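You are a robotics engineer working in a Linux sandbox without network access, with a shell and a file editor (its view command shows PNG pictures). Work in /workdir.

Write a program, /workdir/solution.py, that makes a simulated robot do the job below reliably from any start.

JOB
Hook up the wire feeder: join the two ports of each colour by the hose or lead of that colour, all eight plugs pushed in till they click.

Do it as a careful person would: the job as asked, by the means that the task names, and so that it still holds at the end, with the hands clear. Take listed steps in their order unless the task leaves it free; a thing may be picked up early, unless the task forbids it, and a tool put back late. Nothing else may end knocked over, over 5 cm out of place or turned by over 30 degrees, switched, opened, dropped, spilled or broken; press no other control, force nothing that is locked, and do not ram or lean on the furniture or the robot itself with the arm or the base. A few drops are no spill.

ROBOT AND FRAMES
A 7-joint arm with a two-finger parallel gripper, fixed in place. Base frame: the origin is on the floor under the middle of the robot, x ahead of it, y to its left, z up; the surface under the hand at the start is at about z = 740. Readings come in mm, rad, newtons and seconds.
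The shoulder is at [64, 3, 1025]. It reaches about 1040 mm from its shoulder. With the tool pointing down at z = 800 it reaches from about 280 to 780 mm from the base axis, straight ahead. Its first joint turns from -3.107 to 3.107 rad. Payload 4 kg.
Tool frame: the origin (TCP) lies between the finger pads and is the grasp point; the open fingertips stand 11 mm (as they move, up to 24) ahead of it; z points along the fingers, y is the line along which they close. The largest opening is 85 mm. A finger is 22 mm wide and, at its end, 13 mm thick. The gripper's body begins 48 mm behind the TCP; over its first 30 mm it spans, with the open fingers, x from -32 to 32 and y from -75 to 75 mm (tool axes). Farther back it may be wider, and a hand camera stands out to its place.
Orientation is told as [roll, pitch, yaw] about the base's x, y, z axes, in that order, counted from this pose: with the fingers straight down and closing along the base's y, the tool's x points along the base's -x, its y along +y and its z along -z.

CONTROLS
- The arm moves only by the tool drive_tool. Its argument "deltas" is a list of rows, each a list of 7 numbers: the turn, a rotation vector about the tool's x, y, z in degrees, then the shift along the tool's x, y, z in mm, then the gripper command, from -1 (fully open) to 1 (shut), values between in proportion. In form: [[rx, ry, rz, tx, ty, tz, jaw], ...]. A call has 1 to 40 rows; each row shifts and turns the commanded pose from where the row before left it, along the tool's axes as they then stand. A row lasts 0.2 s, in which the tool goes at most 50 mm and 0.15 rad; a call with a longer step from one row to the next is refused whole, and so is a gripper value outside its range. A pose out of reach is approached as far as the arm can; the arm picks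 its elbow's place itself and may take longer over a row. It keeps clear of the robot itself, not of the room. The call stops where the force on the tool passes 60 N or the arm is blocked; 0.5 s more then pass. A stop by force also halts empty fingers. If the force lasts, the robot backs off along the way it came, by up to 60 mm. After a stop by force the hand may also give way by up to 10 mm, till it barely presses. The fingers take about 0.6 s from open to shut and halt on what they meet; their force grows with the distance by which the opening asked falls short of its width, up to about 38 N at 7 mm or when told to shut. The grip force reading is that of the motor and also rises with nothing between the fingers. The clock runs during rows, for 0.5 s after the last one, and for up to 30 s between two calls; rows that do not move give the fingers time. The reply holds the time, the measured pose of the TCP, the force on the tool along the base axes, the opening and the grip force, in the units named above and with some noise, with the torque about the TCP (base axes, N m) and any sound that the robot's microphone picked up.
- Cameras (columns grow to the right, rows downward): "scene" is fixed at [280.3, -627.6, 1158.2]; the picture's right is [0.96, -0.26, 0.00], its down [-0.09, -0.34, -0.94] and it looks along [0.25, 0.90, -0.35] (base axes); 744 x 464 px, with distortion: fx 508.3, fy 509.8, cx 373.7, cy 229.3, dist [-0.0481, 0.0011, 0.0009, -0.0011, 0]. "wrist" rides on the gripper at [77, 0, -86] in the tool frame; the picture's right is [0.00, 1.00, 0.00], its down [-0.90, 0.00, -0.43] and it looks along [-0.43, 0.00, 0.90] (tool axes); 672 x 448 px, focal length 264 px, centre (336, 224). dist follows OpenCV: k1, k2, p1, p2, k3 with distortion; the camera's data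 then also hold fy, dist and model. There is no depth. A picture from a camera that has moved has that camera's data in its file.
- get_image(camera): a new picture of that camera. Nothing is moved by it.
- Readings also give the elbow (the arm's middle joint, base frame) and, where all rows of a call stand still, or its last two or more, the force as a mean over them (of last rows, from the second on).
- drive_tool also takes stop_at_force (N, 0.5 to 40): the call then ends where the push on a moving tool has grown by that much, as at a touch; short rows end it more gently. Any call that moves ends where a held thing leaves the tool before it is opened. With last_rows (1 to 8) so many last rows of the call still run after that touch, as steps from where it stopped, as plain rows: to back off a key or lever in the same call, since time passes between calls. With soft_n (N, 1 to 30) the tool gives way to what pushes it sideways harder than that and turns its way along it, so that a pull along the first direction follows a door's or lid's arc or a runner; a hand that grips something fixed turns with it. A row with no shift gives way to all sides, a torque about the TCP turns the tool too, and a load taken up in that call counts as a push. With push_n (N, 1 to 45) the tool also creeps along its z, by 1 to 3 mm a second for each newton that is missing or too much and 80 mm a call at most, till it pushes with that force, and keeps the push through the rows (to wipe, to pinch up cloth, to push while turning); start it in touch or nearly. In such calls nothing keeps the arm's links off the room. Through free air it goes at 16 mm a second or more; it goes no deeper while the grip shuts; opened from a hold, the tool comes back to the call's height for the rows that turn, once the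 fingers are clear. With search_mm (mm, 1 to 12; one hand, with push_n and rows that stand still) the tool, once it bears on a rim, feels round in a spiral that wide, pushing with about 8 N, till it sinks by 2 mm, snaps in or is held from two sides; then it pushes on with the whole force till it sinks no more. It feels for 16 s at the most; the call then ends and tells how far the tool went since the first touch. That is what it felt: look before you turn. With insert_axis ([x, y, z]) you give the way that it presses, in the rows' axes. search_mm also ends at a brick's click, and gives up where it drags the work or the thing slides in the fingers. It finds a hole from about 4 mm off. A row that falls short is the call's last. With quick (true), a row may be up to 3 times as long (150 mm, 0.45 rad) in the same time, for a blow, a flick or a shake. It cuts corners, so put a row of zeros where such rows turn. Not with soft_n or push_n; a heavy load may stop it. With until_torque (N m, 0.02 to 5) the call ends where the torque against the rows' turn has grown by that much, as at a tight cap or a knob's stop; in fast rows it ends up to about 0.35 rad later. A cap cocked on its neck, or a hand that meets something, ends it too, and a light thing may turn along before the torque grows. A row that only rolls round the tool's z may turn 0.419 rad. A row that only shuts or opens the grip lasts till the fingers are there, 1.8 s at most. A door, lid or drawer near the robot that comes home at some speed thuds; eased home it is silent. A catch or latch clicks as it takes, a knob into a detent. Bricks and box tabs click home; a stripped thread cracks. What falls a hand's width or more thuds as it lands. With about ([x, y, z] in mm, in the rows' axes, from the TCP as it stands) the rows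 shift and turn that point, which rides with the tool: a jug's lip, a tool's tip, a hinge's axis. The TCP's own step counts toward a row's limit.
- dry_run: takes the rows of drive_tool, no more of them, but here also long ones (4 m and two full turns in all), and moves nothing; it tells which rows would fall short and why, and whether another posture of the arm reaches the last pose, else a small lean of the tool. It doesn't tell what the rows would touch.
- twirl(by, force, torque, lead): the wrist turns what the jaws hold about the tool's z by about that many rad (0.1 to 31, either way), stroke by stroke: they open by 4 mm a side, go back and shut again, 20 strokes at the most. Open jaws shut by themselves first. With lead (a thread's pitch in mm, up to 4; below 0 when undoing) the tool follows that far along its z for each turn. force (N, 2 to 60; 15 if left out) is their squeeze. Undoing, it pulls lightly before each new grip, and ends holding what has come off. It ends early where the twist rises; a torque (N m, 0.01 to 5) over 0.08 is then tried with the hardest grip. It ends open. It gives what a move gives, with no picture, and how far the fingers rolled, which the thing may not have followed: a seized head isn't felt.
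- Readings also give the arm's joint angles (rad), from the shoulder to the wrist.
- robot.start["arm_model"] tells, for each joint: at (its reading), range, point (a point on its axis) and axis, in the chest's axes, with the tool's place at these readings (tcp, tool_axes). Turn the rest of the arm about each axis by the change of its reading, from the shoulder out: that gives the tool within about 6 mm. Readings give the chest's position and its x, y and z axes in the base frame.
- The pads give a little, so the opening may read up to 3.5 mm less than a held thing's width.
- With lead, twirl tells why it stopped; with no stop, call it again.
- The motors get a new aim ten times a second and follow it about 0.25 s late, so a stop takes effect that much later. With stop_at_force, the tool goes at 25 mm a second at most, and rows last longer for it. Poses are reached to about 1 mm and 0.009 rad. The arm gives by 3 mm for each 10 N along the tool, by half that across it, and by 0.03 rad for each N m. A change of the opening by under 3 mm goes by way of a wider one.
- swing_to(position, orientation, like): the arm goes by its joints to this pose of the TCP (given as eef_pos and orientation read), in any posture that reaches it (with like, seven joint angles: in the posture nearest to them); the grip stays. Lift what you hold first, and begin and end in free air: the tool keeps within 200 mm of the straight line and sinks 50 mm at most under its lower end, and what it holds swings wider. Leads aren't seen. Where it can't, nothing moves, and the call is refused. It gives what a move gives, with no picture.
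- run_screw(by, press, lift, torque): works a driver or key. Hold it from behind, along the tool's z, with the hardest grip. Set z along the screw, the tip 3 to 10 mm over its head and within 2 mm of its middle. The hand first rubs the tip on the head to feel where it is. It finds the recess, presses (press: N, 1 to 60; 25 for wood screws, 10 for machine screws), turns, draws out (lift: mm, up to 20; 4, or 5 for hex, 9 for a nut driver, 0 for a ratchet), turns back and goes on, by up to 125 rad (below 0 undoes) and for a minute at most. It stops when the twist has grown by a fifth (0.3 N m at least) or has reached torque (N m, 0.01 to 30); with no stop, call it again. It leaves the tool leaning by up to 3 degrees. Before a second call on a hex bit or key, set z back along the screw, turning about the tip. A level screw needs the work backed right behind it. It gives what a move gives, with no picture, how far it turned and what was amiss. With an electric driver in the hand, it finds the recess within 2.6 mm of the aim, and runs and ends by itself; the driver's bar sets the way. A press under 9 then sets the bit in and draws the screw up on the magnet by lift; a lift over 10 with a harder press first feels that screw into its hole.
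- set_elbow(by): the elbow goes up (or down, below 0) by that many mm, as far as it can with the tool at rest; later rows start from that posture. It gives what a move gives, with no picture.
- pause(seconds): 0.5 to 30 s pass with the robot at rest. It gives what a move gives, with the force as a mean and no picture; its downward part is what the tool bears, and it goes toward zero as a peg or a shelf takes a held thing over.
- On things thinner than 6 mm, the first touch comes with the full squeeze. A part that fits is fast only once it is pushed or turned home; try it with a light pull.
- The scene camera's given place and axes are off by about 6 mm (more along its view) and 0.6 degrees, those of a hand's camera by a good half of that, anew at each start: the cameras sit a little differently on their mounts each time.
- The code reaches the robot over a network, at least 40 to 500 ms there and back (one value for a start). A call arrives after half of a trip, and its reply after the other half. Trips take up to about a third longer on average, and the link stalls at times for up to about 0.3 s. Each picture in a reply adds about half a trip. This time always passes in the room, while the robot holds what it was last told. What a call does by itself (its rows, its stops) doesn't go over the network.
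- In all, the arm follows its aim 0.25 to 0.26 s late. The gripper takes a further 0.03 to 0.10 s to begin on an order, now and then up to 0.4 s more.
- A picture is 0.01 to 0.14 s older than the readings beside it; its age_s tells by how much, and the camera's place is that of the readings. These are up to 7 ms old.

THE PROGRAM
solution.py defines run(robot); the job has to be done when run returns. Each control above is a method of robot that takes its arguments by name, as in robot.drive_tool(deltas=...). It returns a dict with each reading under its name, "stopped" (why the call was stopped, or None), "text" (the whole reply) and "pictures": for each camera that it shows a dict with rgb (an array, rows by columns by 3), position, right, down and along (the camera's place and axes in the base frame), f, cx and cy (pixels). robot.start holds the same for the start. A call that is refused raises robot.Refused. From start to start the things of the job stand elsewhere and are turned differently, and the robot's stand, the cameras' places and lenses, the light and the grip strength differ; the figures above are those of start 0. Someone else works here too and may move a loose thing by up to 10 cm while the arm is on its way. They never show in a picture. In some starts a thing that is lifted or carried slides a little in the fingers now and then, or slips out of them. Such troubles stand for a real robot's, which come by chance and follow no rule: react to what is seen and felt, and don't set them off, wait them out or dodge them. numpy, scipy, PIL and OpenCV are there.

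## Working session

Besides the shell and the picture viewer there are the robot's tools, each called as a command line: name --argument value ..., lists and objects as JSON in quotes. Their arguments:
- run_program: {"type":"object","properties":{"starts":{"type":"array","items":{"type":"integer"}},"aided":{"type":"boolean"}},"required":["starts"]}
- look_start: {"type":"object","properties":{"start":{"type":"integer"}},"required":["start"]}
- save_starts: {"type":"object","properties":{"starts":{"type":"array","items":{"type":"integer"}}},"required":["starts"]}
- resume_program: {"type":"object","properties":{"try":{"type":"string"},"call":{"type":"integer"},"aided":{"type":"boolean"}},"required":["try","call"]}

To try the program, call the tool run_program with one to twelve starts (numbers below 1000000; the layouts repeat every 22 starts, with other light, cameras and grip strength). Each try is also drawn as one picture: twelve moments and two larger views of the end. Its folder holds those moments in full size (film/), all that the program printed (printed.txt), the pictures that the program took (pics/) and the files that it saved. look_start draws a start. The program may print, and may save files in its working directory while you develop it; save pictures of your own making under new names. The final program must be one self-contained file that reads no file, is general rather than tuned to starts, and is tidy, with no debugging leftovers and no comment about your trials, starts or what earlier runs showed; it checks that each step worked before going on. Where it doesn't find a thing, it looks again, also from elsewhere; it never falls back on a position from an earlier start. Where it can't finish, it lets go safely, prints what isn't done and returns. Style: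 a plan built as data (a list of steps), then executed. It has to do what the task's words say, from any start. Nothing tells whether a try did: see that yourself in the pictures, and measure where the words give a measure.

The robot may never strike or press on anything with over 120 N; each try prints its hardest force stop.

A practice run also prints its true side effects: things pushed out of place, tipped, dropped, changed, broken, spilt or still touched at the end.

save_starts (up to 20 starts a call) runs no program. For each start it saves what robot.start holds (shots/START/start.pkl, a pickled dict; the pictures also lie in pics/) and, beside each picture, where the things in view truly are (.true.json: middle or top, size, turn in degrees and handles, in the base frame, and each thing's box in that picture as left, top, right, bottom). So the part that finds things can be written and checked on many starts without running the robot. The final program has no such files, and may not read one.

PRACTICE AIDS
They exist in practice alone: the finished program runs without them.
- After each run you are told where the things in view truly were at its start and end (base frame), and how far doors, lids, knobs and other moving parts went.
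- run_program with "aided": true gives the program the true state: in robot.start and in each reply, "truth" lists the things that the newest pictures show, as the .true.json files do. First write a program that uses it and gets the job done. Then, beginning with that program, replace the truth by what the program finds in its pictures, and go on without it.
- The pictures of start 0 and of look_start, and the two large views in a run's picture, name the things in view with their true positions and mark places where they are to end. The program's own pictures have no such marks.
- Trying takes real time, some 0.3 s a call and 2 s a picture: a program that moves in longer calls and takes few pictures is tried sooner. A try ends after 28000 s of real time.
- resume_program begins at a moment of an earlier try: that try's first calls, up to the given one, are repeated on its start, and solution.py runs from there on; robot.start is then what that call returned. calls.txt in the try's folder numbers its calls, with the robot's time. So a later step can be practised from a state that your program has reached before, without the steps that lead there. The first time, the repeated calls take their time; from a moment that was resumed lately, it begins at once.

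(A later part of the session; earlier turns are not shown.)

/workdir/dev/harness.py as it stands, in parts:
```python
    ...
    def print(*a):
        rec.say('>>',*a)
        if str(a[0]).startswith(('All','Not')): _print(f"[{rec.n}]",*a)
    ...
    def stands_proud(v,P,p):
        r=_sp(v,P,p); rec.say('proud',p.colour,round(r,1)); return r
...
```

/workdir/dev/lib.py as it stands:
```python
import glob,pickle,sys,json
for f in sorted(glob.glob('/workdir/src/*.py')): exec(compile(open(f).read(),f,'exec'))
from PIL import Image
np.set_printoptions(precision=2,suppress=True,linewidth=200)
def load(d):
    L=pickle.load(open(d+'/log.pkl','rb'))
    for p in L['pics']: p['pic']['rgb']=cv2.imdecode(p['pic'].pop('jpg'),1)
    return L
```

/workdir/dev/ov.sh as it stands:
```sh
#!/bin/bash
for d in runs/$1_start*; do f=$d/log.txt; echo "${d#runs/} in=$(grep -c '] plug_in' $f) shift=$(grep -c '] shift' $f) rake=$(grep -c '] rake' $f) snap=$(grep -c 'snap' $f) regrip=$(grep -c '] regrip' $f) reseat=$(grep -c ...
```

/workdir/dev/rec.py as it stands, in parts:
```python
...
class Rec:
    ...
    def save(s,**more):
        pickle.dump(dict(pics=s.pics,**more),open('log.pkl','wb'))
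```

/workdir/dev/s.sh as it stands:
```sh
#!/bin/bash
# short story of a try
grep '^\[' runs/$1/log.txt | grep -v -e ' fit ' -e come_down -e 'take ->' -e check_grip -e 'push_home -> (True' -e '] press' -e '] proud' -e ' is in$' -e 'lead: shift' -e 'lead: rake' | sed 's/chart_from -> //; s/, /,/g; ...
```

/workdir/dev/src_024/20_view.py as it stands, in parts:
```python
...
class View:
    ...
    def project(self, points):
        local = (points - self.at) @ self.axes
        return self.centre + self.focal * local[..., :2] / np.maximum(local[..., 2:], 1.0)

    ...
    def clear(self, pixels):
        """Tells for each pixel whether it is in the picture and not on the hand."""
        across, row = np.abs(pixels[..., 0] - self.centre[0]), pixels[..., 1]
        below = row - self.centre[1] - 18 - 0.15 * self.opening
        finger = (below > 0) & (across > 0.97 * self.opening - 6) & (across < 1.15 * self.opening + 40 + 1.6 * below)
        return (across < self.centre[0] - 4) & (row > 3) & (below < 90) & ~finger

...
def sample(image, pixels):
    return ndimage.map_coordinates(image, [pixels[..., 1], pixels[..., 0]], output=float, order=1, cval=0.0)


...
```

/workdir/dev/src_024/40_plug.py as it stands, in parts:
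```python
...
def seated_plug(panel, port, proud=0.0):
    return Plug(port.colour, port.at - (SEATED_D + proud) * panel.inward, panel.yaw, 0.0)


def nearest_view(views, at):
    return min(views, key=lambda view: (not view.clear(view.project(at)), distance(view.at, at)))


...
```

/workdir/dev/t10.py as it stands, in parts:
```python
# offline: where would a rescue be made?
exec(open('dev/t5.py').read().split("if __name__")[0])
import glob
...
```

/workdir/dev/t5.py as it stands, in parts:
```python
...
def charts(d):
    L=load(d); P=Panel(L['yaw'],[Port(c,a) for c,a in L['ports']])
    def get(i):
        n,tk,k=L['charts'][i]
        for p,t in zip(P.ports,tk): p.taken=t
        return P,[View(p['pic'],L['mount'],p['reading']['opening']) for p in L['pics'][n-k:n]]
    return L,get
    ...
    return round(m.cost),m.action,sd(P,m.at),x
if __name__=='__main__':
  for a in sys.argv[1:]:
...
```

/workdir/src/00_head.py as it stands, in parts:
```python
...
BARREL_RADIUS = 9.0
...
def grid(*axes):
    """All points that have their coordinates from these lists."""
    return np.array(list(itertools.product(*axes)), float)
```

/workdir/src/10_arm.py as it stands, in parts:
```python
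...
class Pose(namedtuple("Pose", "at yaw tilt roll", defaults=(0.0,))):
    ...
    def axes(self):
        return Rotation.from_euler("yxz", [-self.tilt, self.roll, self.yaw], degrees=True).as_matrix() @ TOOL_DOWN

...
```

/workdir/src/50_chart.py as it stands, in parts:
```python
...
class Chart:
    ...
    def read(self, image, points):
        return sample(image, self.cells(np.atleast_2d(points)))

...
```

View /workdir/v/m.png

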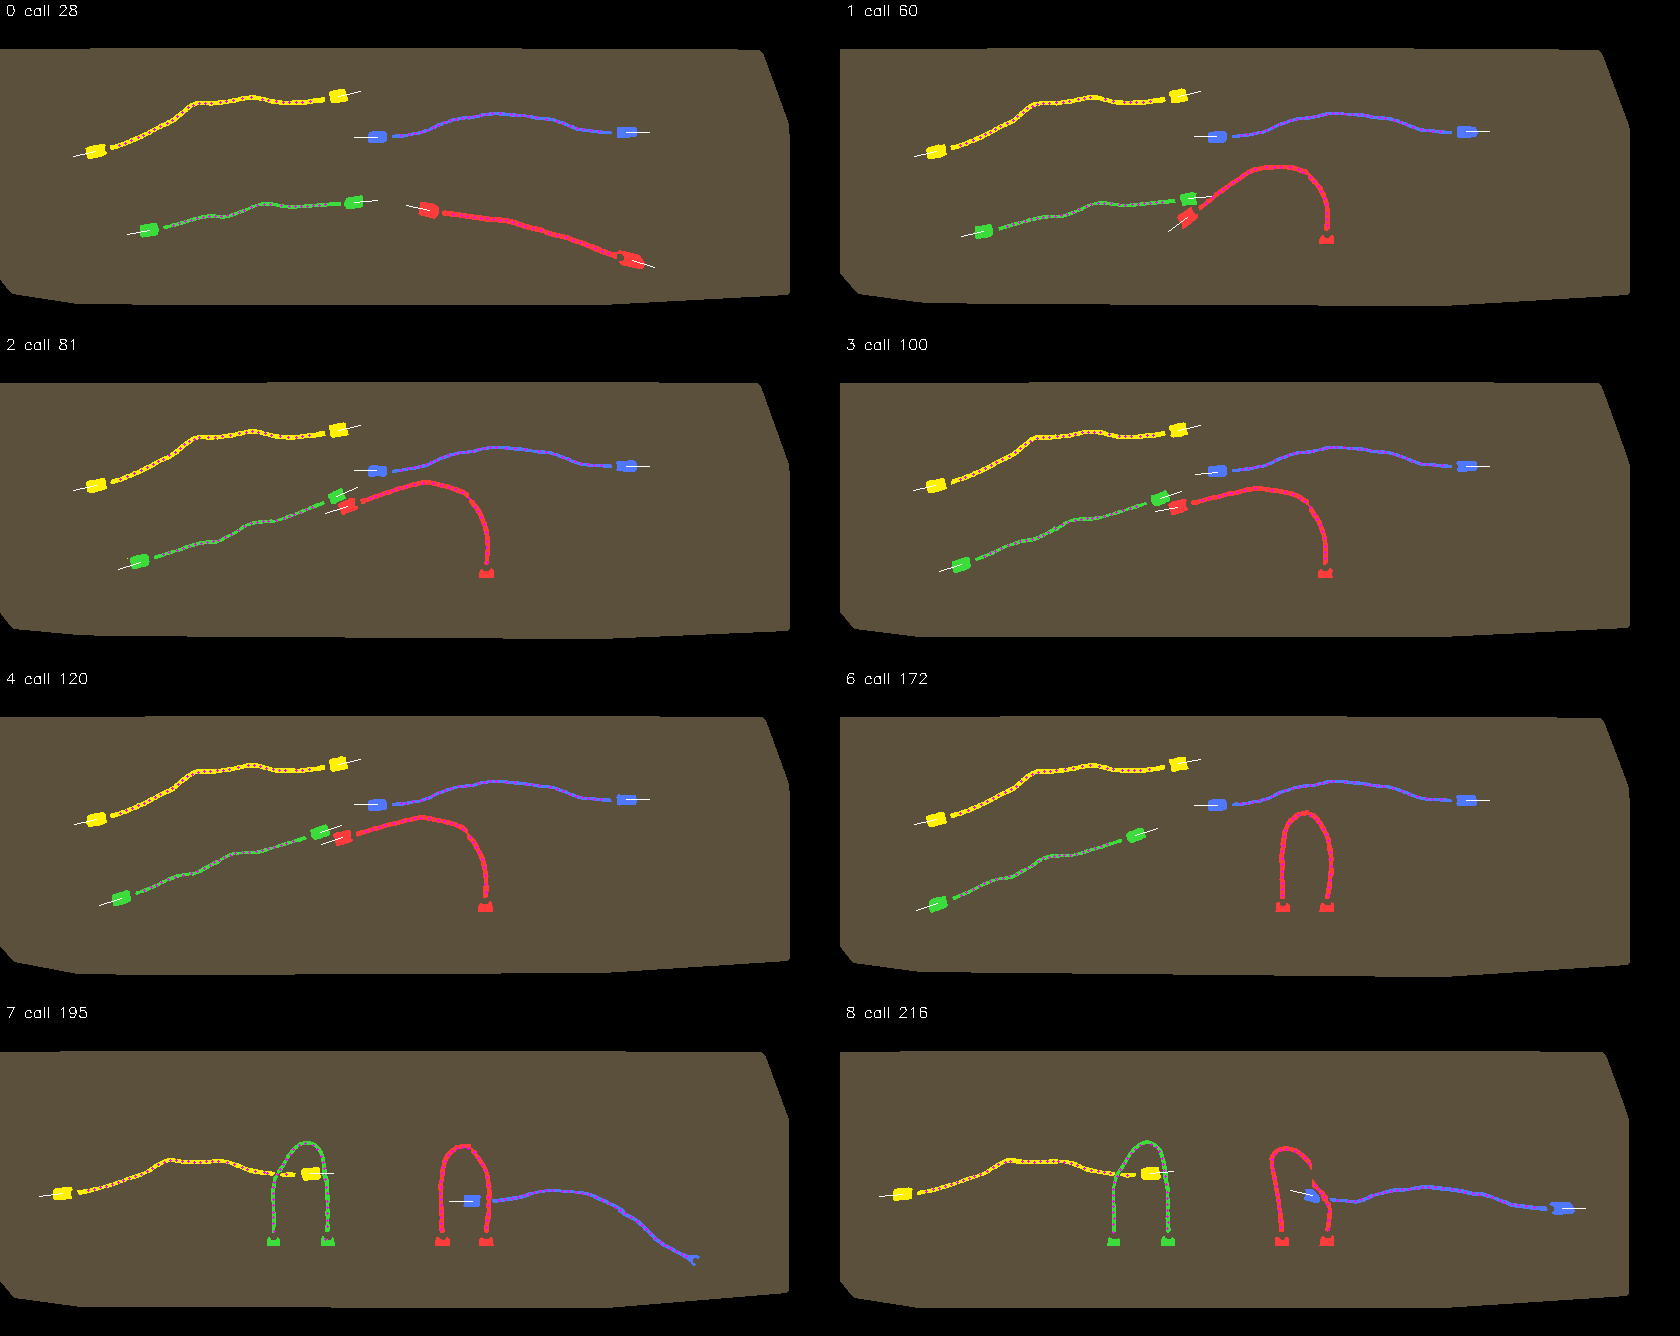

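run_program --starts '[159,143,129,148,91,88,92,102,103,106,108,165]'

```text
start 159: the program ran to its end; ended at 666 s after 304 calls; force stops 0; side effects: none; picture: runs/027_start159/film.png
truly, at the start (base frame, mm): red water hose middle [579.0, 393.0, 744.0]; red hose plug middle [597.0, 554.0, 749.0], turned -5.0 degrees; red hose plug middle [571.0, 230.0, 749.0], turned 175.0 degrees; blue water hose middle [424.0, 337.0, 744.0]; blue hose plug middle [478.0, 522.0, 749.0], turned -11.0 degrees; blue hose plug middle [402.0, 145.0, 749.0], turned 169.0 degrees; green gas hose middle [600.0, -13.0, 744.0]; green hose plug middle [583.0, 148.0, 749.0], turned 8.0 degrees; green hose plug middle [625.0, -174.0, 749.0], turned -172.0 degrees; yellow control lead middle [449.0, 35.0, 744.0]; yellow plug middle [514.0, 217.0, 749.0], turned -15.0 degrees; yellow plug middle [416.0, -156.0, 749.0], turned 165.0 degrees
truly, at the end (base frame, mm): red water hose middle [547.0, 324.0, 771.0]; red hose plug middle [638.0, 365.0, 780.0], turned -90.0 degrees; red hose plug middle [638.0, 286.0, 780.0], turned -89.0 degrees; blue water hose middle [541.0, 327.0, 767.0]; blue hose plug middle [638.0, 425.0, 780.0], turned -90.0 degrees; blue hose plug middle [637.0, 229.0, 780.0], turned -91.0 degrees; green gas hose middle [547.0, 80.0, 768.0]; green hose plug middle [637.0, 113.0, 780.0], turned -90.0 degrees; green hose plug middle [637.0, 40.0, 780.0], turned -90.0 degrees; yellow control lead middle [542.0, 65.0, 771.0]; yellow plug middle [638.0, 171.0, 780.0], turned -90.0 degrees; yellow plug middle [637.0, -40.0, 780.0], turned -91.0 degrees
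[304] All eight plugs are in.

start 143: the program ran to its end; ended at 659 s after 358 calls; force stops 0; side effects: none; picture: runs/027_start143/film.png
truly, at the start (base frame, mm): red water hose middle [641.0, 456.0, 744.0]; red hose plug middle [688.0, 611.0, 749.0], turned -15.0 degrees; red hose plug middle [603.0, 298.0, 749.0], turned 165.0 degrees; blue water hose middle [432.0, 347.0, 744.0]; blue hose plug middle [499.0, 529.0, 749.0], turned -15.0 degrees; blue hose plug middle [396.0, 158.0, 749.0], turned 165.0 degrees; green gas hose middle [602.0, 2.0, 744.0]; green hose plug middle [581.0, 163.0, 749.0], turned 9.0 degrees; green hose plug middle [632.0, -158.0, 749.0], turned -171.0 degrees; yellow control lead middle [467.0, 78.0, 744.0]; yellow plug middle [465.0, 271.0, 749.0], turned 6.0 degrees; yellow plug middle [502.0, -112.0, 749.0], turned -175.0 degrees
truly, at the end (base frame, mm): red water hose middle [547.0, 324.0, 771.0]; red hose plug middle [638.0, 365.0, 780.0], turned -90.0 degrees; red hose plug middle [637.0, 286.0, 780.0], turned -89.0 degrees; blue water hose middle [541.0, 327.0, 767.0]; blue hose plug middle [638.0, 425.0, 780.0], turned -90.0 degrees; blue hose plug middle [637.0, 229.0, 780.0], turned -91.0 degrees; green gas hose middle [547.0, 79.0, 767.0]; green hose plug middle [637.0, 113.0, 780.0], turned -91.0 degrees; green hose plug middle [638.0, 40.0, 780.0], turned -90.0 degrees; yellow control lead middle [543.0, 65.0, 770.0]; yellow plug middle [638.0, 171.0, 780.0], turned -90.0 degrees; yellow plug middle [637.0, -40.0, 780.0], turned -90.0 degrees
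[358] All eight plugs are in.

start 129: the program ran to its end; ended at 733 s after 329 calls; force stops 0; side effects: none; picture: runs/027_start129/film.png
truly, at the start (base frame, mm): red water hose middle [334.0, 397.0, 744.0]; red hose plug middle [219.0, 513.0, 749.0], turned 46.0 degrees; red hose plug middle [455.0, 289.0, 749.0], turned -134.0 degrees; blue water hose middle [395.0, 101.0, 744.0]; blue hose plug middle [289.0, 264.0, 749.0], turned 42.0 degrees; blue hose plug middle [512.0, -55.0, 749.0], turned -150.0 degrees; green gas hose middle [451.0, 126.0, 744.0]; green hose plug middle [357.0, 257.0, 749.0], turned 35.0 degrees; green hose plug middle [561.0, 6.0, 749.0], turned -138.0 degrees; yellow control lead middle [633.0, 75.0, 744.0]; yellow plug middle [504.0, 219.0, 749.0], turned 46.0 degrees; yellow plug middle [783.0, -46.0, 749.0], turned -134.0 degrees
truly, at the end (base frame, mm): red water hose middle [369.0, 333.0, 772.0]; red hose plug middle [405.0, 426.0, 780.0], turned -45.0 degrees; red hose plug middle [460.0, 370.0, 780.0], turned -44.0 degrees; blue water hose middle [363.0, 331.0, 767.0]; blue hose plug middle [362.0, 468.0, 780.0], turned -45.0 degrees; blue hose plug middle [500.0, 330.0, 780.0], turned -46.0 degrees; green gas hose middle [542.0, 160.0, 771.0]; green hose plug middle [583.0, 248.0, 780.0], turned -46.0 degrees; green hose plug middle [635.0, 196.0, 780.0], turned -45.0 degrees; yellow control lead middle [550.0, 147.0, 767.0]; yellow plug middle [542.0, 289.0, 780.0], turned -44.0 degrees; yellow plug middle [691.0, 140.0, 780.0], turned -46.0 degrees
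[329] All eight plugs are in.

start 148: the program ran to its end; ended at 583 s after 287 calls; force stops 0; side effects: none; picture: runs/027_start148/film.png
truly, at the start (base frame, mm): red water hose middle [347.0, 406.0, 744.0]; red hose plug middle [227.0, 516.0, 749.0], turned 49.0 degrees; red hose plug middle [473.0, 303.0, 749.0], turned -131.0 degrees; blue water hose middle [251.0, 271.0, 744.0]; blue hose plug middle [100.0, 391.0, 749.0], turned 57.0 degrees; blue hose plug middle [421.0, 178.0, 749.0], turned -124.0 degrees; green gas hose middle [643.0, 120.0, 744.0]; green hose plug middle [522.0, 230.0, 749.0], turned 49.0 degrees; green hose plug middle [768.0, 17.0, 749.0], turned -131.0 degrees; yellow control lead middle [446.0, 40.0, 744.0]; yellow plug middle [334.0, 197.0, 749.0], turned 40.0 degrees; yellow plug middle [583.0, -97.0, 749.0], turned -140.0 degrees
truly, at the end (base frame, mm): red water hose middle [368.0, 334.0, 772.0]; red hose plug middle [405.0, 426.0, 780.0], turned -45.0 degrees; red hose plug middle [460.0, 371.0, 780.0], turned -45.0 degrees; blue water hose middle [363.0, 331.0, 767.0]; blue hose plug middle [362.0, 468.0, 780.0], turned -45.0 degrees; blue hose plug middle [501.0, 330.0, 780.0], turned -46.0 degrees; green gas hose middle [543.0, 159.0, 768.0]; green hose plug middle [583.0, 248.0, 780.0], turned -45.0 degrees; green hose plug middle [635.0, 196.0, 780.0], turned -45.0 degrees; yellow control lead middle [549.0, 147.0, 771.0]; yellow plug middle [542.0, 288.0, 780.0], turned -44.0 degrees; yellow plug middle [691.0, 140.0, 780.0], turned -46.0 degrees
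[287] All eight plugs are in.

start 91: the program ran to its end; ended at 716 s after 322 calls; force stops 0; side effects: none; picture: runs/027_start91/film.png
truly, at the start (base frame, mm): red water hose middle [599.0, 323.0, 744.0]; red hose plug middle [590.0, 485.0, 749.0], turned 5.0 degrees; red hose plug middle [618.0, 161.0, 749.0], turned -175.0 degrees; blue water hose middle [479.0, 398.0, 744.0]; blue hose plug middle [538.0, 582.0, 749.0], turned -13.0 degrees; blue hose plug middle [451.0, 207.0, 749.0], turned 167.0 degrees; green gas hose middle [601.0, -30.0, 744.0]; green hose plug middle [571.0, 130.0, 749.0], turned 12.0 degrees; green hose plug middle [639.0, -188.0, 749.0], turned -168.0 degrees; yellow control lead middle [486.0, -82.0, 744.0]; yellow plug middle [509.0, 110.0, 749.0], turned -2.0 degrees; yellow plug middle [495.0, -275.0, 749.0], turned 178.0 degrees
truly, at the end (base frame, mm): red water hose middle [547.0, 326.0, 771.0]; red hose plug middle [638.0, 365.0, 780.0], turned -91.0 degrees; red hose plug middle [638.0, 287.0, 780.0], turned -90.0 degrees; blue water hose middle [541.0, 327.0, 765.0]; blue hose plug middle [638.0, 425.0, 780.0], turned -90.0 degrees; blue hose plug middle [637.0, 229.0, 780.0], turned -91.0 degrees; green gas hose middle [547.0, 79.0, 767.0]; green hose plug middle [638.0, 113.0, 780.0], turned -90.0 degrees; green hose plug middle [637.0, 40.0, 780.0], turned -90.0 degrees; yellow control lead middle [542.0, 65.0, 770.0]; yellow plug middle [638.0, 171.0, 780.0], turned -90.0 degrees; yellow plug middle [637.0, -40.0, 780.0], turned -91.0 degrees
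[322] All eight plugs are in.

start 88: the program ran to its end; ended at 574 s after 259 calls; force stops 0; side effects: none; picture: runs/027_start88/film.png
truly, at the start (base frame, mm): red water hose middle [627.0, 300.0, 744.0]; red hose plug middle [643.0, 461.0, 749.0], turned -1.0 degrees; red hose plug middle [585.0, 143.0, 749.0], turned 160.0 degrees; blue water hose middle [542.0, 497.0, 744.0]; blue hose plug middle [587.0, 685.0, 749.0], turned -8.0 degrees; blue hose plug middle [533.0, 304.0, 749.0], turned 177.0 degrees; green gas hose middle [515.0, 43.0, 744.0]; green hose plug middle [483.0, 203.0, 749.0], turned 13.0 degrees; green hose plug middle [556.0, -114.0, 749.0], turned -167.0 degrees; yellow control lead middle [442.0, 25.0, 744.0]; yellow plug middle [413.0, 216.0, 749.0], turned 13.0 degrees; yellow plug middle [503.0, -158.0, 749.0], turned -167.0 degrees
truly, at the end (base frame, mm): red water hose middle [547.0, 324.0, 770.0]; red hose plug middle [637.0, 365.0, 780.0], turned -90.0 degrees; red hose plug middle [638.0, 286.0, 780.0], turned -89.0 degrees; blue water hose middle [541.0, 327.0, 766.0]; blue hose plug middle [638.0, 425.0, 780.0], turned -90.0 degrees; blue hose plug middle [637.0, 229.0, 780.0], turned -91.0 degrees; green gas hose middle [547.0, 79.0, 768.0]; green hose plug middle [637.0, 113.0, 780.0], turned -91.0 degrees; green hose plug middle [637.0, 40.0, 780.0], turned -90.0 degrees; yellow control lead middle [542.0, 66.0, 771.0]; yellow plug middle [637.0, 170.0, 780.0], turned -89.0 degrees; yellow plug middle [637.0, -40.0, 780.0], turned -91.0 degrees
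[259] All eight plugs are in.

start 92: the program ran to its end; ended at 620 s after 299 calls; force stops 0; side effects: none; picture: runs/027_start92/film.png
truly, at the start (base frame, mm): red water hose middle [553.0, 362.0, 744.0]; red hose plug middle [540.0, 524.0, 749.0], turned 6.0 degrees; red hose plug middle [576.0, 201.0, 749.0], turned -174.0 degrees; blue water hose middle [473.0, 448.0, 744.0]; blue hose plug middle [465.0, 641.0, 749.0], turned 7.0 degrees; blue hose plug middle [513.0, 259.0, 749.0], turned -173.0 degrees; green gas hose middle [498.0, 108.0, 744.0]; green hose plug middle [454.0, 265.0, 749.0], turned 17.0 degrees; green hose plug middle [550.0, -46.0, 749.0], turned -163.0 degrees; yellow control lead middle [498.0, -62.0, 744.0]; yellow plug middle [469.0, 129.0, 749.0], turned 14.0 degrees; yellow plug middle [559.0, -246.0, 749.0], turned -167.0 degrees
truly, at the end (base frame, mm): red water hose middle [547.0, 325.0, 770.0]; red hose plug middle [638.0, 365.0, 780.0], turned -90.0 degrees; red hose plug middle [637.0, 286.0, 780.0], turned -90.0 degrees; blue water hose middle [541.0, 327.0, 767.0]; blue hose plug middle [638.0, 425.0, 780.0], turned -90.0 degrees; blue hose plug middle [637.0, 229.0, 780.0], turned -91.0 degrees; green gas hose middle [547.0, 79.0, 767.0]; green hose plug middle [638.0, 113.0, 780.0], turned -90.0 degrees; green hose plug middle [637.0, 40.0, 780.0], turned -90.0 degrees; yellow control lead middle [543.0, 66.0, 770.0]; yellow plug middle [638.0, 171.0, 780.0], turned -90.0 degrees; yellow plug middle [637.0, -40.0, 780.0], turned -90.0 degrees
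[299] All eight plugs are in.

start 102: the program ran to its end; ended at 705 s after 298 calls; force stops 0; side effects: none; picture: runs/027_start102/film.png
truly, at the start (base frame, mm): red water hose middle [586.0, 373.0, 744.0]; red hose plug middle [611.0, 534.0, 749.0], turned -7.0 degrees; red hose plug middle [570.0, 211.0, 749.0], turned 173.0 degrees; blue water hose middle [474.0, 468.0, 744.0]; blue hose plug middle [502.0, 659.0, 749.0], turned -4.0 degrees; blue hose plug middle [478.0, 275.0, 749.0], turned 176.0 degrees; green gas hose middle [527.0, 0.0, 744.0]; green hose plug middle [470.0, 153.0, 749.0], turned 22.0 degrees; green hose plug middle [592.0, -149.0, 749.0], turned -158.0 degrees; yellow control lead middle [601.0, -63.0, 744.0]; yellow plug middle [626.0, 128.0, 749.0], turned -3.0 degrees; yellow plug middle [607.0, -257.0, 749.0], turned 177.0 degrees
truly, at the end (base frame, mm): red water hose middle [547.0, 325.0, 771.0]; red hose plug middle [638.0, 365.0, 780.0], turned -90.0 degrees; red hose plug middle [638.0, 287.0, 780.0], turned -90.0 degrees; blue water hose middle [541.0, 327.0, 766.0]; blue hose plug middle [638.0, 425.0, 779.0], turned -90.0 degrees; blue hose plug middle [637.0, 229.0, 780.0], turned -91.0 degrees; green gas hose middle [546.0, 79.0, 771.0]; green hose plug middle [637.0, 113.0, 780.0], turned -90.0 degrees; green hose plug middle [637.0, 40.0, 780.0], turned -90.0 degrees; yellow control lead middle [542.0, 68.0, 767.0]; yellow plug middle [637.0, 170.0, 780.0], turned -89.0 degrees; yellow plug middle [637.0, -40.0, 780.0], turned -90.0 degrees
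[298] All eight plugs are in.

start 103: the program ran to its end; ended at 643 s after 268 calls; force stops 0; side effects: none; picture: runs/027_start103/film.png
truly, at the start (base frame, mm): red water hose middle [602.0, 356.0, 744.0]; red hose plug middle [596.0, 518.0, 749.0], turned 4.0 degrees; red hose plug middle [618.0, 194.0, 749.0], turned -176.0 degrees; blue water hose middle [457.0, 348.0, 744.0]; blue hose plug middle [476.0, 541.0, 749.0], turned -1.0 degrees; blue hose plug middle [471.0, 156.0, 749.0], turned 179.0 degrees; green gas hose middle [597.0, -48.0, 744.0]; green hose plug middle [619.0, 113.0, 749.0], turned -6.0 degrees; green hose plug middle [583.0, -210.0, 749.0], turned 174.0 degrees; yellow control lead middle [514.0, 24.0, 744.0]; yellow plug middle [549.0, 214.0, 749.0], turned -5.0 degrees; yellow plug middle [512.0, -169.0, 749.0], turned 174.0 degrees
truly, at the end (base frame, mm): red water hose middle [547.0, 326.0, 771.0]; red hose plug middle [638.0, 365.0, 780.0], turned -90.0 degrees; red hose plug middle [638.0, 287.0, 780.0], turned -90.0 degrees; blue water hose middle [541.0, 327.0, 767.0]; blue hose plug middle [638.0, 425.0, 780.0], turned -90.0 degrees; blue hose plug middle [637.0, 229.0, 780.0], turned -91.0 degrees; green gas hose middle [547.0, 79.0, 768.0]; green hose plug middle [637.0, 113.0, 780.0], turned -90.0 degrees; green hose plug middle [637.0, 40.0, 780.0], turned -90.0 degrees; yellow control lead middle [542.0, 66.0, 771.0]; yellow plug middle [638.0, 171.0, 780.0], turned -90.0 degrees; yellow plug middle [637.0, -40.0, 780.0], turned -90.0 degrees
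[268] All eight plugs are in.

start 106: the program ran to its end; ended at 776 s after 350 calls; force stops 0; side effects: none; picture: runs/027_start106/film.png
truly, at the start (base frame, mm): red water hose middle [627.0, 449.0, 744.0]; red hose plug middle [666.0, 607.0, 749.0], turned -12.0 degrees; red hose plug middle [597.0, 290.0, 749.0], turned 168.0 degrees; blue water hose middle [511.0, 471.0, 744.0]; blue hose plug middle [521.0, 664.0, 749.0], turned 2.0 degrees; blue hose plug middle [533.0, 279.0, 749.0], turned -178.0 degrees; green gas hose middle [575.0, -6.0, 744.0]; green hose plug middle [571.0, 157.0, 749.0], turned 3.0 degrees; green hose plug middle [588.0, -168.0, 749.0], turned -177.0 degrees; yellow control lead middle [444.0, -7.0, 744.0]; yellow plug middle [502.0, 177.0, 749.0], turned -13.0 degrees; yellow plug middle [418.0, -198.0, 749.0], turned 167.0 degrees
truly, at the end (base frame, mm): red water hose middle [548.0, 325.0, 765.0]; red hose plug middle [637.0, 365.0, 780.0], turned -91.0 degrees; red hose plug middle [637.0, 287.0, 779.0], turned -89.0 degrees; blue water hose middle [541.0, 327.0, 766.0]; blue hose plug middle [638.0, 425.0, 780.0], turned -90.0 degrees; blue hose plug middle [637.0, 229.0, 780.0], turned -90.0 degrees; green gas hose middle [547.0, 78.0, 767.0]; green hose plug middle [637.0, 113.0, 780.0], turned -90.0 degrees; green hose plug middle [637.0, 40.0, 780.0], turned -89.0 degrees; yellow control lead middle [542.0, 65.0, 770.0]; yellow plug middle [637.0, 170.0, 780.0], turned -89.0 degrees; yellow plug middle [637.0, -40.0, 780.0], turned -91.0 degrees
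[350] All eight plugs are in.

start 108: the program ran to its end; ended at 632 s after 318 calls; force stops 0; side effects: none; picture: runs/027_start108/film.png
truly, at the start (base frame, mm): red water hose middle [436.0, 331.0, 744.0]; red hose plug middle [474.0, 489.0, 749.0], turned -12.0 degrees; red hose plug middle [407.0, 171.0, 749.0], turned 168.0 degrees; blue water hose middle [543.0, 443.0, 744.0]; blue hose plug middle [584.0, 632.0, 749.0], turned -7.0 degrees; blue hose plug middle [534.0, 250.0, 749.0], turned 173.0 degrees; green gas hose middle [464.0, 111.0, 744.0]; green hose plug middle [439.0, 271.0, 749.0], turned 11.0 degrees; green hose plug middle [499.0, -48.0, 749.0], turned -169.0 degrees; yellow control lead middle [521.0, 54.0, 744.0]; yellow plug middle [487.0, 244.0, 749.0], turned 15.0 degrees; yellow plug middle [587.0, -128.0, 749.0], turned -165.0 degrees
truly, at the end (base frame, mm): red water hose middle [497.0, 375.0, 772.0]; red hose plug middle [588.0, 415.0, 780.0], turned -90.0 degrees; red hose plug middle [588.0, 337.0, 780.0], turned -90.0 degrees; blue water hose middle [491.0, 377.0, 766.0]; blue hose plug middle [588.0, 474.0, 780.0], turned -89.0 degrees; blue hose plug middle [588.0, 279.0, 780.0], turned -90.0 degrees; green gas hose middle [497.0, 128.0, 768.0]; green hose plug middle [588.0, 163.0, 780.0], turned -90.0 degrees; green hose plug middle [587.0, 90.0, 780.0], turned -90.0 degrees; yellow control lead middle [492.0, 116.0, 771.0]; yellow plug middle [587.0, 220.0, 780.0], turned -89.0 degrees; yellow plug middle [587.0, 10.0, 780.0], turned -91.0 degrees
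[318] All eight plugs are in.

start 165: the program ran to its end; ended at 1154 s after 628 calls; force stops 0; side effects: none; picture: runs/027_start165/film.png
truly, at the start (base frame, mm): red water hose middle [641.0, 456.0, 744.0]; red hose plug middle [688.0, 611.0, 749.0], turned -15.0 degrees; red hose plug middle [603.0, 298.0, 749.0], turned 165.0 degrees; blue water hose middle [432.0, 347.0, 744.0]; blue hose plug middle [499.0, 529.0, 749.0], turned -15.0 degrees; blue hose plug middle [396.0, 158.0, 749.0], turned 165.0 degrees; green gas hose middle [602.0, 2.0, 744.0]; green hose plug middle [581.0, 163.0, 749.0], turned 9.0 degrees; green hose plug middle [632.0, -158.0, 749.0], turned -171.0 degrees; yellow control lead middle [467.0, 78.0, 744.0]; yellow plug middle [465.0, 271.0, 749.0], turned 6.0 degrees; yellow plug middle [502.0, -112.0, 749.0], turned -175.0 degrees
truly, at the end (base frame, mm): red water hose middle [547.0, 325.0, 772.0]; red hose plug middle [637.0, 365.0, 780.0], turned -91.0 degrees; red hose plug middle [637.0, 286.0, 780.0], turned -89.0 degrees; blue water hose middle [541.0, 327.0, 767.0]; blue hose plug middle [638.0, 425.0, 780.0], turned -90.0 degrees; blue hose plug middle [637.0, 229.0, 780.0], turned -91.0 degrees; green gas hose middle [548.0, 79.0, 762.0]; green hose plug middle [637.0, 113.0, 780.0], turned -91.0 degrees; green hose plug middle [637.0, 40.0, 780.0], turned -89.0 degrees; yellow control lead middle [540.0, 67.0, 765.0]; yellow plug middle [637.0, 170.0, 780.0], turned -89.0 degrees; yellow plug middle [630.0, -39.0, 779.0], turned -92.0 degrees
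[628] Not done: a yellow port has no plug.
```

```bash
cd /workdir && dev/ov.sh 027 4 | grep -v 'proud=.*XXX' | cut -c1-125; dev/s.sh 027_start165 200 | grep -v -e measure -e hold | cut -c1-130 | head -44
```

```text
027_start102 in=8 shift=2 rake=0 snap=8 regrip=1 reseat=0 thud=0 proud=-0.2 -0.3 0.4 -0.3 0.4 0.3 0.6 0.9 
027_start103 in=8 shift=1 rake=0 snap=8 regrip=0 reseat=0 thud=0 proud=-0.3 -0.4 -0.0 -0.5 0.3 0.3 0.3 -0.0 
      [57 135s] >> RESCUE green plug_in 0 (-615, 62, 749.3)
027_start106 in=9 shift=4 rake=0 snap=8 regrip=4 reseat=0 thud=0 proud=-0.4 0.4 0.1 -0.9 -0.1 0.7 0.6 0.3 
      [71 163s] >> connect: the hand or the lead has snagged
      [210 469s] >> connect: something is under the fingers beside the blue plug
027_start108 in=8 shift=3 rake=0 snap=8 regrip=1 reseat=0 thud=0 proud=-0.5 -0.4 -0.3 -0.8 -0.1 -0.3 0.1 0.4 
027_start129 in=8 shift=3 rake=0 snap=8 regrip=0 reseat=0 thud=0 proud=-0.1 -0.1 0.2 -0.2 0.2 0.5 0.5 0.5 
027_start143 in=8 shift=4 rake=0 snap=8 regrip=0 reseat=0 thud=0 proud=0.1 -0.0 0.2 0.2 0.3 0.4 0.1 0.2 
027_start148 in=8 shift=2 rake=0 snap=8 regrip=0 reseat=0 thud=0 proud=-0.4 0.2 -0.1 -0.4 0.4 -0.1 0.3 0.3 
027_start159 in=8 shift=2 rake=0 snap=8 regrip=2 reseat=0 thud=0 proud=-0.1 0.0 0.0 -0.7 0.2 0.1 0.3 0.3 
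027_start165 in=8 shift=16 rake=0 snap=8 regrip=1 reseat=0 thud=0 proud=0.0 0.1 0.4 -0.1 0.0 0.2 -0.1 0.0 
      [267 501s] >> A yellow plug has come out of its port.
      [366 693s] >> connect: the hand or the lead has snagged
      [387 729s] >> connect: the hand or the lead has snagged
      [410 771s] >> connect: the hand or the lead has snagged
027_start88 in=8 shift=0 rake=0 snap=8 regrip=2 reseat=0 thud=0 proud=0.2 0.2 0.3 0.0 0.4 0.5 0.2 0.3 
027_start91 in=8 shift=3 rake=0 snap=8 regrip=1 reseat=0 thud=0 proud=0.4 0.5 0.6 0.2 0.8 0.6 0.5 0.5 
027_start92 in=8 shift=2 rake=0 snap=8 regrip=2 reseat=0 thud=0 proud=-0.4 0.2 -0.0 -0.5 0.3 0.2 0.4 -0.2 
[28 55s] r[(107,47,-102),(411,-35,72)] g[(-349,21,-78),(-41,70,96)] b[(325,155,72),(-36,256,-108)] y[(66,187,96),(-303,151,-84)]
[28 55s] plug_in ('red',(107,47,749),'->',(88,0,780))
[56 107s] r[(303,143,78)] g[(-350,21,-78),(-41,70,96)] b[(325,156,72),(-35,255,-108)] y[(-303,151,-84),(67,187,96)]
[56 107s] shift ('red',(195,160,766),95,22.0,'->',(195,182,766),110)
[78 145s] r[(296,191,96)] g[(-350,21,-78),(-43,69,96)] b[(341,208,90),(-35,255,-108)] y[(66,187,96),(-303,151,-84)]
[78 145s] plug_in ('red',(296,191,749),'->',(166,0,780))
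[91 165s] regrip (298,168,749)
[109 205s] g[(-350,21,-78),(-43,70,96)] b[(341,209,96),(-33,255,-108)] y[(66,187,96),(-304,151,-84)]
[109 205s] plug_in ('green',(-43,70,749),'->',(-86,0,780))
[136 255s] g[(-296,167,-90)] b[(341,209,96),(-33,255,-108)] y[(82,182,84),(-285,187,-84)]
[136 255s] shift ('green',(-178,160,766),-106,22.0,'->',(-218,125,766),-90)
[156 292s] g[(-296,174,-90)] b[(340,209,96),(-34,254,-108)] y[(82,183,84),(-287,193,-90)]
[156 292s] shift ('green',(-178,163,766),-106,22.0,'->',(-206,143,766),-76)
[178 331s] g[(-313,123,-78)] b[(340,209,96),(-34,255,-108)] y[(-287,194,-90),(83,183,84)]
[178 331s] plug_in ('green',(-313,123,749),'->',(-159,0,780))
[209 389s] b[(341,209,96),(-34,255,-108)] y[(82,183,84),(-287,193,-90)]
[209 389s] plug_in ('yellow',(-287,193,749),'->',(-239,0,780))
[238 443s] b[(340,209,96),(-34,254,-102)] y[(12,206,102)]
[238 443s] plug_in ('yellow',(12,206,749),'->',(-28,0,780))
[267 501s] >> A yellow plug has come out of its port.
[267 501s] b[(341,210,96),(-34,254,-102)] y[]
[267 501s] plug_in ('blue',(-34,254,749),'->',(30,0,780))
[294 559s] b[] y[]
[294 559s] shift ('blue',(61,262,766),165,22.0,'->',(183,165,766),90)
[317 609s] b[(305,160,90)] y[]
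[317 609s] plug_in ('blue',(305,160,749),'->',(226,0,780))
[355 674s] y[]
[355 674s] shift ('yellow',(-233,85,766),-20,22.0,'->',(-114,199,766),57)
[366 693s] >> connect: the hand or the lead has snagged
[378 708s] y[]
[378 708s] shift ('yellow',(-217,103,766),136,22.0,'->',(-108,195,766),55)
[387 729s] >> connect: the hand or the lead has snagged
[399 747s] y[]
[399 747s] shift ('yellow',(-188,126,766),133,22.0,'->',(-99,189,766),51)
[410 771s] >> connect: the hand or the lead has snagged
[422 790s] y[]
[422 790s] shift ('yellow',(-217,106,766),132,22.0,'->',(-109,195,766),55)
[433 811s] >> connect: the hand or the lead has snagged
[445 830s] y[]
[445 830s] shift ('yellow',(-236,21,766),1,22.0,'->',(-135,165,766),80)
[452 844s] >> connect: something is under the fingers beside the yellow hose
[462 857s] y[]
[462 857s] shift ('yellow',(-191,125,766),130,22.0,'->',(-100,190,766),52)
[471 879s] >> connect: the hand or the lead has snagged
```

```bash
cd /workdir && awk '/^\[209 .*plug_in/,/^\[267 .*chart/' runs/027_start165/log.txt | grep -v -e ' fit ' | cut -c1-175 | sed -n '12,30p;46,75p'; cat dev/pics2.py
```

```text
[218 403s] come_down -> -0.4
   219 404.3 drive 1  p[458.8, -85.3, 766.1] o[0.1, -11.7, -89.1] F[0.1, 0.3, 1.4] w18.1 q6=-0.552 q7=-2.162 
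[219 404s] hold -> (array([-0.6,  0. , 17.4]), np.float64(-11.7))
   220 412.9 drive 40 stop_at_force=8.0 p[567.5, -36.1, 821.6] o[-0.1, -11.9, -56.2] F[-0.5, -0.1, -1.0] w18.1 q6=-0.789 q7=-1.599 
   221 418.7 drive 26 stop_at_force=8.0 p[593.5, -40.1, 795.2] o[-0.2, -11.9, 0.0] F[0.5, 0.5, -0.1] w18.1 q6=-0.684 q7=-0.681 
   222 picture 57 wrist
[222 419s] check_grip -> (array([-3.2,  0. , 20.3]), np.float64(-10.7))
   223 420.6 drive 3 stop_at_force=8.0 p[600.5, -39.3, 799.5] o[0.0, -10.5, -0.2] F[-0.3, 0.4, -1.4] w18.1 q6=-0.745 q7=-0.639 
   224 421.6 drive 2  p[600.4, -39.3, 799.5] o[0.0, -10.6, -0.2] F[-0.6, 1.4, 0.2] w18.1 q6=-0.745 q7=-0.639 
   225 422.6 drive 2  p[601.0, -40.0, 799.4] o[0.0, -10.6, 0.2] F[-0.7, 0.4, -0.2] w18.1 q6=-0.747 q7=-0.628 
   226 426.0 drive 17 stop_at_force=6 p[621.8, -40.2, 797.9] o[-0.2, -10.3, 0.0] F[1.3, 0.8, -0.8] w18.1 q6=-0.791 q7=-0.6 stopped in row 14: the force on the tool changed by 
   227 429.4 drive 14 stop_at_force=24 p[627.4, -40.4, 798.0] o[-0.2, -9.8, 0.1] F[-2.0, 0.3, -1.9] w18.1 q6=-0.819 q7=-0.579 heard: snap | stopped in row 14: the force on the
[227 429s] press -> (True, np.float64(-2.9))
[227 429s] push_home -> (True, (-240, 18, 778.6))
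   228 430.4 drive 1  p[627.7, -40.2, 797.3] o[-0.2, -9.8, 0.1] F[0.0, -0.6, 0.6] w28.5 q6=-0.817 q7=-0.579 
   229 433.0 drive 10 stop_at_force=8.0 p[628.0, -39.3, 839.8] o[-0.2, -9.8, 0.1] F[0.6, 0.8, -0.3] w28.5 q6=-0.902 q7=-0.532 
   230 434.6 drive 5  p[551.1, -38.9, 877.7] o[-0.2, -9.8, 0.1] F[0.0, -1.1, 0.6] w28.5 q6=-0.848 q7=-0.562 
   231 436.2 drive 5  p[515.2, -139.8, 965.3] o[0.3, 7.9, 0.0] F[-0.4, -0.3, 0.8] w85.2 q6=-1.48 q7=-0.173 
   232 picture 58 wrist
   245 453.5 drive 2  p[446.0, 209.3, 797.3] o[-0.1, -11.9, 101.3] F[0.3, -1.0, -0.5] w28.3 q6=-0.939 q7=0.452 
   246 455.3 drive 6 stop_at_force=4 p[446.4, 208.8, 774.2] o[0.0, -11.9, 101.8] F[-0.5, 0.6, -0.6] w28.3 q6=-0.901 q7=0.442 
   247 457.4 drive 11 stop_at_force=2.5 p[446.7, 208.0, 765.4] o[0.0, -11.9, 101.7] F[0.4, -0.3, 0.2] w28.3 q6=-0.885 q7=0.433 stopped in row 8: the force on the tool changed 
[247 457s] come_down -> -0.4
   248 458.4 drive 1  p[447.0, 208.3, 766.0] o[0.0, -11.9, 101.8] F[-0.2, -0.4, 0.7] w17.8 q6=-0.885 q7=0.435 
[248 458s] hold -> (array([-1.5,  0. , 17.5]), np.float64(-11.9))
   249 466.9 drive 40 stop_at_force=8.0 p[565.8, 166.8, 820.5] o[0.4, -12.1, 61.5] F[0.9, -0.2, -0.4] w17.8 q6=-0.922 q7=0.079 
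   250 473.3 drive 28 stop_at_force=8.0 p[592.3, 170.7, 797.3] o[0.0, -11.8, 0.0] F[0.0, 0.1, 1.1] w17.8 q6=-0.77 q7=-1.063 
   251 picture 64 wrist
[251 473s] check_grip -> (array([-2.4,  0. , 20.4]), np.float64(-11.3))
   252 474.8 drive 3 stop_at_force=8.0 p[602.4, 171.4, 798.3] o[-0.2, -11.1, 0.0] F[-0.3, -0.6, -0.4] w17.8 q6=-0.808 q7=-1.023 
   253 475.8 drive 2  p[601.7, 171.7, 799.3] o[-0.2, -11.1, 0.0] F[-0.1, -0.1, -0.2] w17.8 q6=-0.81 q7=-1.023 
   254 478.2 drive 17 stop_at_force=6 p[612.3, 172.4, 799.6] o[-0.2, -11.1, 0.0] F[-1.0, 0.6, -0.2] w17.8 q6=-0.831 q7=-0.997 stopped in row 9: the force on the tool changed b
   255 484.0 drive 3 push_n=20 search_mm=4 p[627.9, 170.3, 798.5] o[0.5, -8.9, 0.4] F[-1.1, 0.5, -0.4] w17.8 q6=-0.899 q7=-0.897 heard: snap | the tool went since the first to
   256 486.9 drive 11 stop_at_force=24 p[628.8, 170.5, 797.9] o[0.1, -7.6, 0.6] F[-1.3, -0.3, 0.0] w17.8 q6=-0.939 q7=-0.873 stopped in row 11: the force on the tool changed b
[256 487s] press -> (False, np.float64(-2.7))
[256 487s] push_home -> (True, (-29, 18, 778.0))
   257 487.9 drive 1  p[628.9, 170.4, 798.0] o[0.1, -7.7, 0.6] F[0.5, 0.4, 0.3] w28.6 q6=-0.939 q7=-0.873 
   258 490.5 drive 10 stop_at_force=8.0 p[629.3, 170.6, 839.5] o[0.1, -7.7, 0.6] F[-0.4, -0.4, -1.0] w28.6 q6=-1.018 q7=-0.833 
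   259 492.1 drive 5  p[550.4, 172.5, 874.8] o[0.1, -7.7, 0.6] F[-0.3, -0.7, 0.2] w28.6 q6=-0.958 q7=-0.941 
   260 494.7 drive 10  p[517.8, -144.0, 965.0] o[0.1, 8.1, 0.0] F[0.3, -0.1, 0.4] w85.4 q6=-1.489 q7=-0.166 
   261 picture 65 wrist
   262 496.9 drive 7  p[519.1, 49.1, 962.2] o[-0.1, 8.1, 0.0] F[-0.8, -0.5, -0.3] w85.4 q6=-1.431 q7=-0.536 
   263 picture 66 wrist
   264 499.1 drive 7  p[517.7, 239.9, 963.2] o[-0.1, 8.1, 0.0] F[0.6, 0.4, 0.6] w85.4 q6=-1.497 q7=-0.845 
   265 picture 67 wrist
   266 501.2 drive 6  p[518.0, 430.4, 964.1] o[0.0, 8.1, 0.0] F[0.6, 0.0, 0.4] w85.4 q6=-1.752 q7=-0.942 
   267 picture 68 wrist
[267 501s] >> A yellow plug has come out of its port.
[267 501s] chart_from -> b[(341, 210, 96), (-34, 254, -102)] y[]
# usage: pics2.py run_dir i j k ... (from pics/ folder) -> v/m.png
import sys,glob,cv2,numpy as np
from PIL import Image
fs=sorted(glob.glob(sys.argv[1]+'/pics/*_wrist.png'))[1:]
ims=[]
for n in map(int,sys.argv[2:]):
    im=np.array(Image.open(fs[n]).convert('RGB'))[:330].copy(); cv2.putText(im,str(n),(5,15),0,.5,(255,0,255)); ims.append(im)
while len(ims)%2: ims.append(0*ims[0])
Image.fromarray(np.vstack([np.hstack(ims[i:i+2]) for i in range(0,len(ims),2)])).save('v/m.png')
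```

```bash
cd /workdir && cat > dev/t13.py <<'EOF'
# port close-ups with the marks of shows_plug: run port_index chart...
exec(open('dev/t5.py').read().split("if __name__")[0])
L,get=charts('runs/'+sys.argv[1]); k=int(sys.argv[2]); ims=[]
for i in map(int,sys.argv[3:]):
    P,V=get(i); port=P.ports[k]; plug=seated_plug(P,port); v=nearest_view(V,plug.at)
    marks=v.project(plug.at+grid((-9,-6,-3),(-4,0,4),(BARREL_RADIUS-1,))@plug.axes.T); c=marks.mean(0).astype(int)
    print(i,sample(v.masks[port.colour],marks).mean().round(2),round(stands_proud(V,P,port),1),c)
    for im in (v.rgb,v.masks[port.colour][...,None].repeat(3,2).astype(np.uint8)*255):
        im=cv2.resize(im[c[1]-25:c[1]+25,c[0]-25:c[0]+25],None,fx=6,fy=6,interpolation=cv2.INTER_NEAREST)
        for m in marks: cv2.circle(im,tuple(((m-c+25.5)*6).astype(int).tolist()),2,(255,0,0),-1)
        ims.append(im)
Image.fromarray(np.vstack([np.hstack(ims[0::2]),np.hstack(ims[1::2])])).save('v/m.png')
EOF
python3 dev/t13.py 027_start165 0 9 10 11 12 13; grep 'proud' runs/027_start165/log.txt | head -9 | tr '\n' ' '
```

```text
9 0.0 -0.3 [414 290]
10 1.0 0.2 [258 290]
11 0.31 -0.2 [410 291]
12 0.01 -0.1 [411 294]
13 0.0 1.1 [413 293]
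[346 662s] proud green -0.1 [346 662s] proud green 0.3 [346 662s] proud yellow -0.3 [346 662s] proud blue 0.3 [346 662s] proud red 0.4 [346 662s] proud red 0.1 [346 662s] proud blue 0.1 [483 897s] proud green 0.1 [483 897s] proud green 0.6 
```

View /workdir/v/m.png

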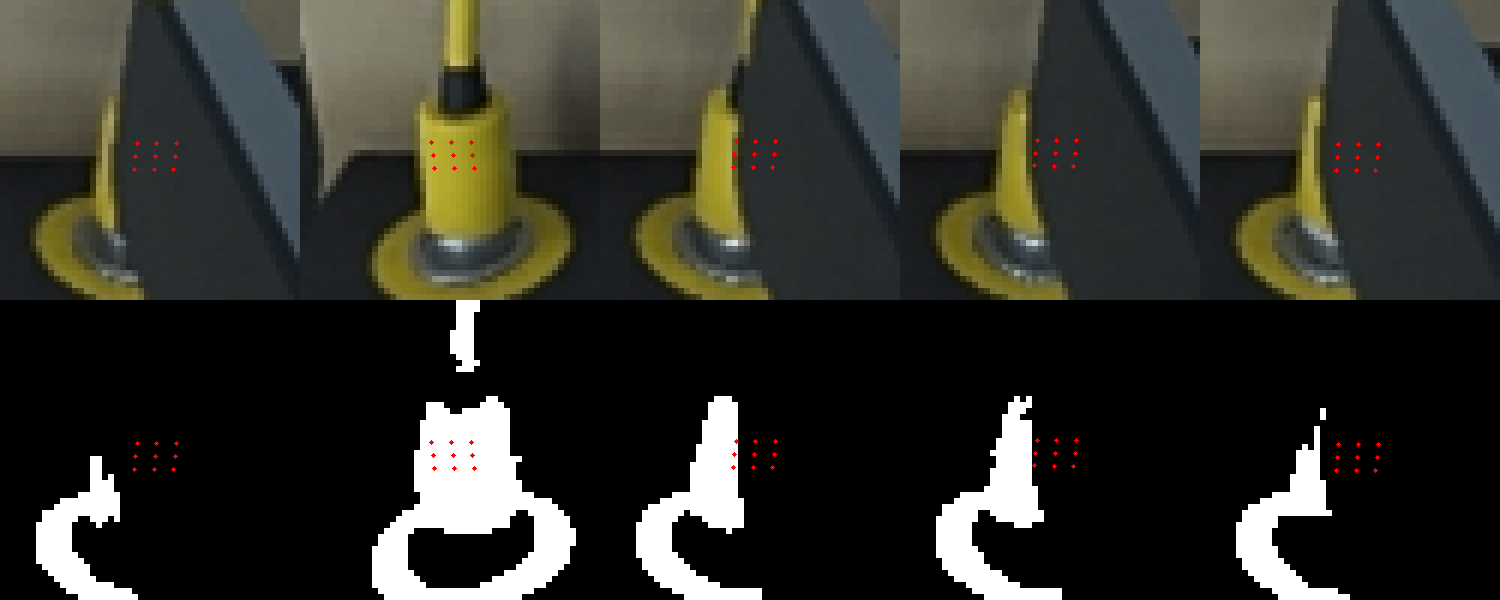

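```bash
cd /workdir && cat > dev/t14.py <<'EOF'
# sightings of plugs in ports over all logged charts; finger edges against the mount
exec(open('dev/t5.py').read().split("if __name__")[0])
import collections
T=collections.Counter(); odd=[]
for d in sorted(sum((glob.glob(f'runs/{b}*') for b in sys.argv[1:]),[])):
    try: L,get=charts(d)
    except Exception as e: continue
    for i in range(len(L['charts'])):
        if '165' in d and i>8: break
        P,V=get(i)
        for port in P.ports:
            plug=seated_plug(P,port); marks=plug.at+grid((-9,-6,-3),(-4,0,4),(BARREL_RADIUS-1,))@plug.axes.T
            s=[sample(v.masks[port.colour],v.project(marks)).mean()>0.25 for v in V if v.clear(v.project(marks)).all()]
            key=(port.taken,int(sum(s)),len(s)); T[key]+=1
            if (port.taken and sum(s)<2) or (not port.taken and sum(s)>1): odd.append((d[5:],i,port.colour,key))
    v=V[0]; row=v.value[285:295].mean(0); dark=[]
    g=np.diff(cv2.GaussianBlur(np.median([w.value[262:270].mean(0) for w in V],0)[None],(0,0),1)[0])
    print(d[9:],L['mount'][[0,4]].round(1),int(np.argmax(g[235:280]))+235-336,int(np.argmin(g[395:440]))+395-336,end=' | ')
print(); print(sorted(T.items())); print(odd[:30])
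EOF
python3 dev/t14.py 027 026 024_start6 024_start8
```

```text
start67 [-3.5  0.1] -59 95 | start68 [ 1.9 -0.1] -101 92 | start81 [0.1 0.3] -64 103 | start82 [0.3 0.1] -99 96 | start83 [-1.2  0. ] -98 103 | start85 [1.6 0.1] -97 90 | start86 [3.5 0.2] -63 77 | start100 [ 0.7 -0.3] -89 89 | start101 [ 1.  -0.2] -94 91 | start105 [-1.5 -0.2] -60 89 | start107 [-1.7  0.3] -74 90 | start109 [-2.9 -0.2] -85 99 | start112 [-0.1  0.4] -97 93 | start115 [ 0.4 -0. ] -99 97 | start121 [-5.   0.2] -85 103 | start126 [-0.9  0. ] -63 70 | start137 [-0.1 -0.4] -61 93 | start94 [1.5 0.2] -95 85 | start98 [-0.6 -0.1] -61 103 | start102 [ 2.5 -0.3] -77 89 | start103 [-3.4 -0.1] -59 94 | start106 [-0.  -0.1] -95 96 | start108 [-3.1 -0.3] -87 103 | start129 [3.6 0.1] -69 99 | start143 [2.5 0.3] -99 86 | start148 [-3.8  0.1] -59 93 | start159 [1.3 0.2] -67 85 | start165 [7.  0.2] -83 74 | start88 [ 1.9 -0.1] -61 103 | start91 [-1.2  0.2] -62 83 | start92 [0.7 0.1] -93 89 | 
[((False, 0, 1), 429), ((False, 0, 2), 909), ((False, 0, 3), 371), ((False, 1, 1), 1), ((False, 1, 2), 1), ((True, 1, 1), 458), ((True, 2, 2), 633), ((True, 3, 3), 374)]
[('024_start67', 3, 'green', (True, 1, 1)), ('024_start67', 4, 'green', (True, 1, 1)), ('024_start67', 4, 'red', (True, 1, 1)), ('024_start67', 5, 'green', (True, 1, 1)), ('024_start67', 5, 'red', (True, 1, 1)), ('024_start67', 6, 'red', (True, 1, 1)), ('024_start67', 7, 'red', (True, 1, 1)), ('024_start67', 8, 'green', (True, 1, 1)), ('024_start67', 8, 'red', (True, 1, 1)), ('024_start67', 9, 'red', (True, 1, 1)), ('024_start67', 10, 'green', (True, 1, 1)), ('024_start67', 10, 'red', (True, 1, 1)), ('024_start67', 11, 'green', (True, 1, 1)), ('024_start67', 11, 'red', (True, 1, 1)), ('024_start68', 1, 'green', (True, 1, 1)), ('024_start68', 2, 'green',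 (True, 1, 1)), ('024_start68', 3, 'green', (True, 1, 1)), ('024_start68', 4, 'green', (True, 1, 1)), ('024_start68', 5, 'green', (True, 1, 1)), ('024_start68', 6, 'green', (True, 1, 1)), ('024_start68', 7, 'green', (True, 1, 1)), ('024_start68', 8, 'green', (True, 1, 1)), ('024_start68', 8, 'red', (True, 1, 1)), ('024_start68', 9, 'green', (True, 1, 1)), ('024_start68', 9, 'red', (True, 1, 1)), ('024_start68', 10, 'green', (True, 1, 1)), ('024_start68', 10, 'red', (True, 1, 1)), ('024_start68', 11, 'green', (True, 1, 1)), ('024_start68', 11, 'red', (True, 1, 1)), ('024_start68', 12, 'green', (True, 1, 1))]
```

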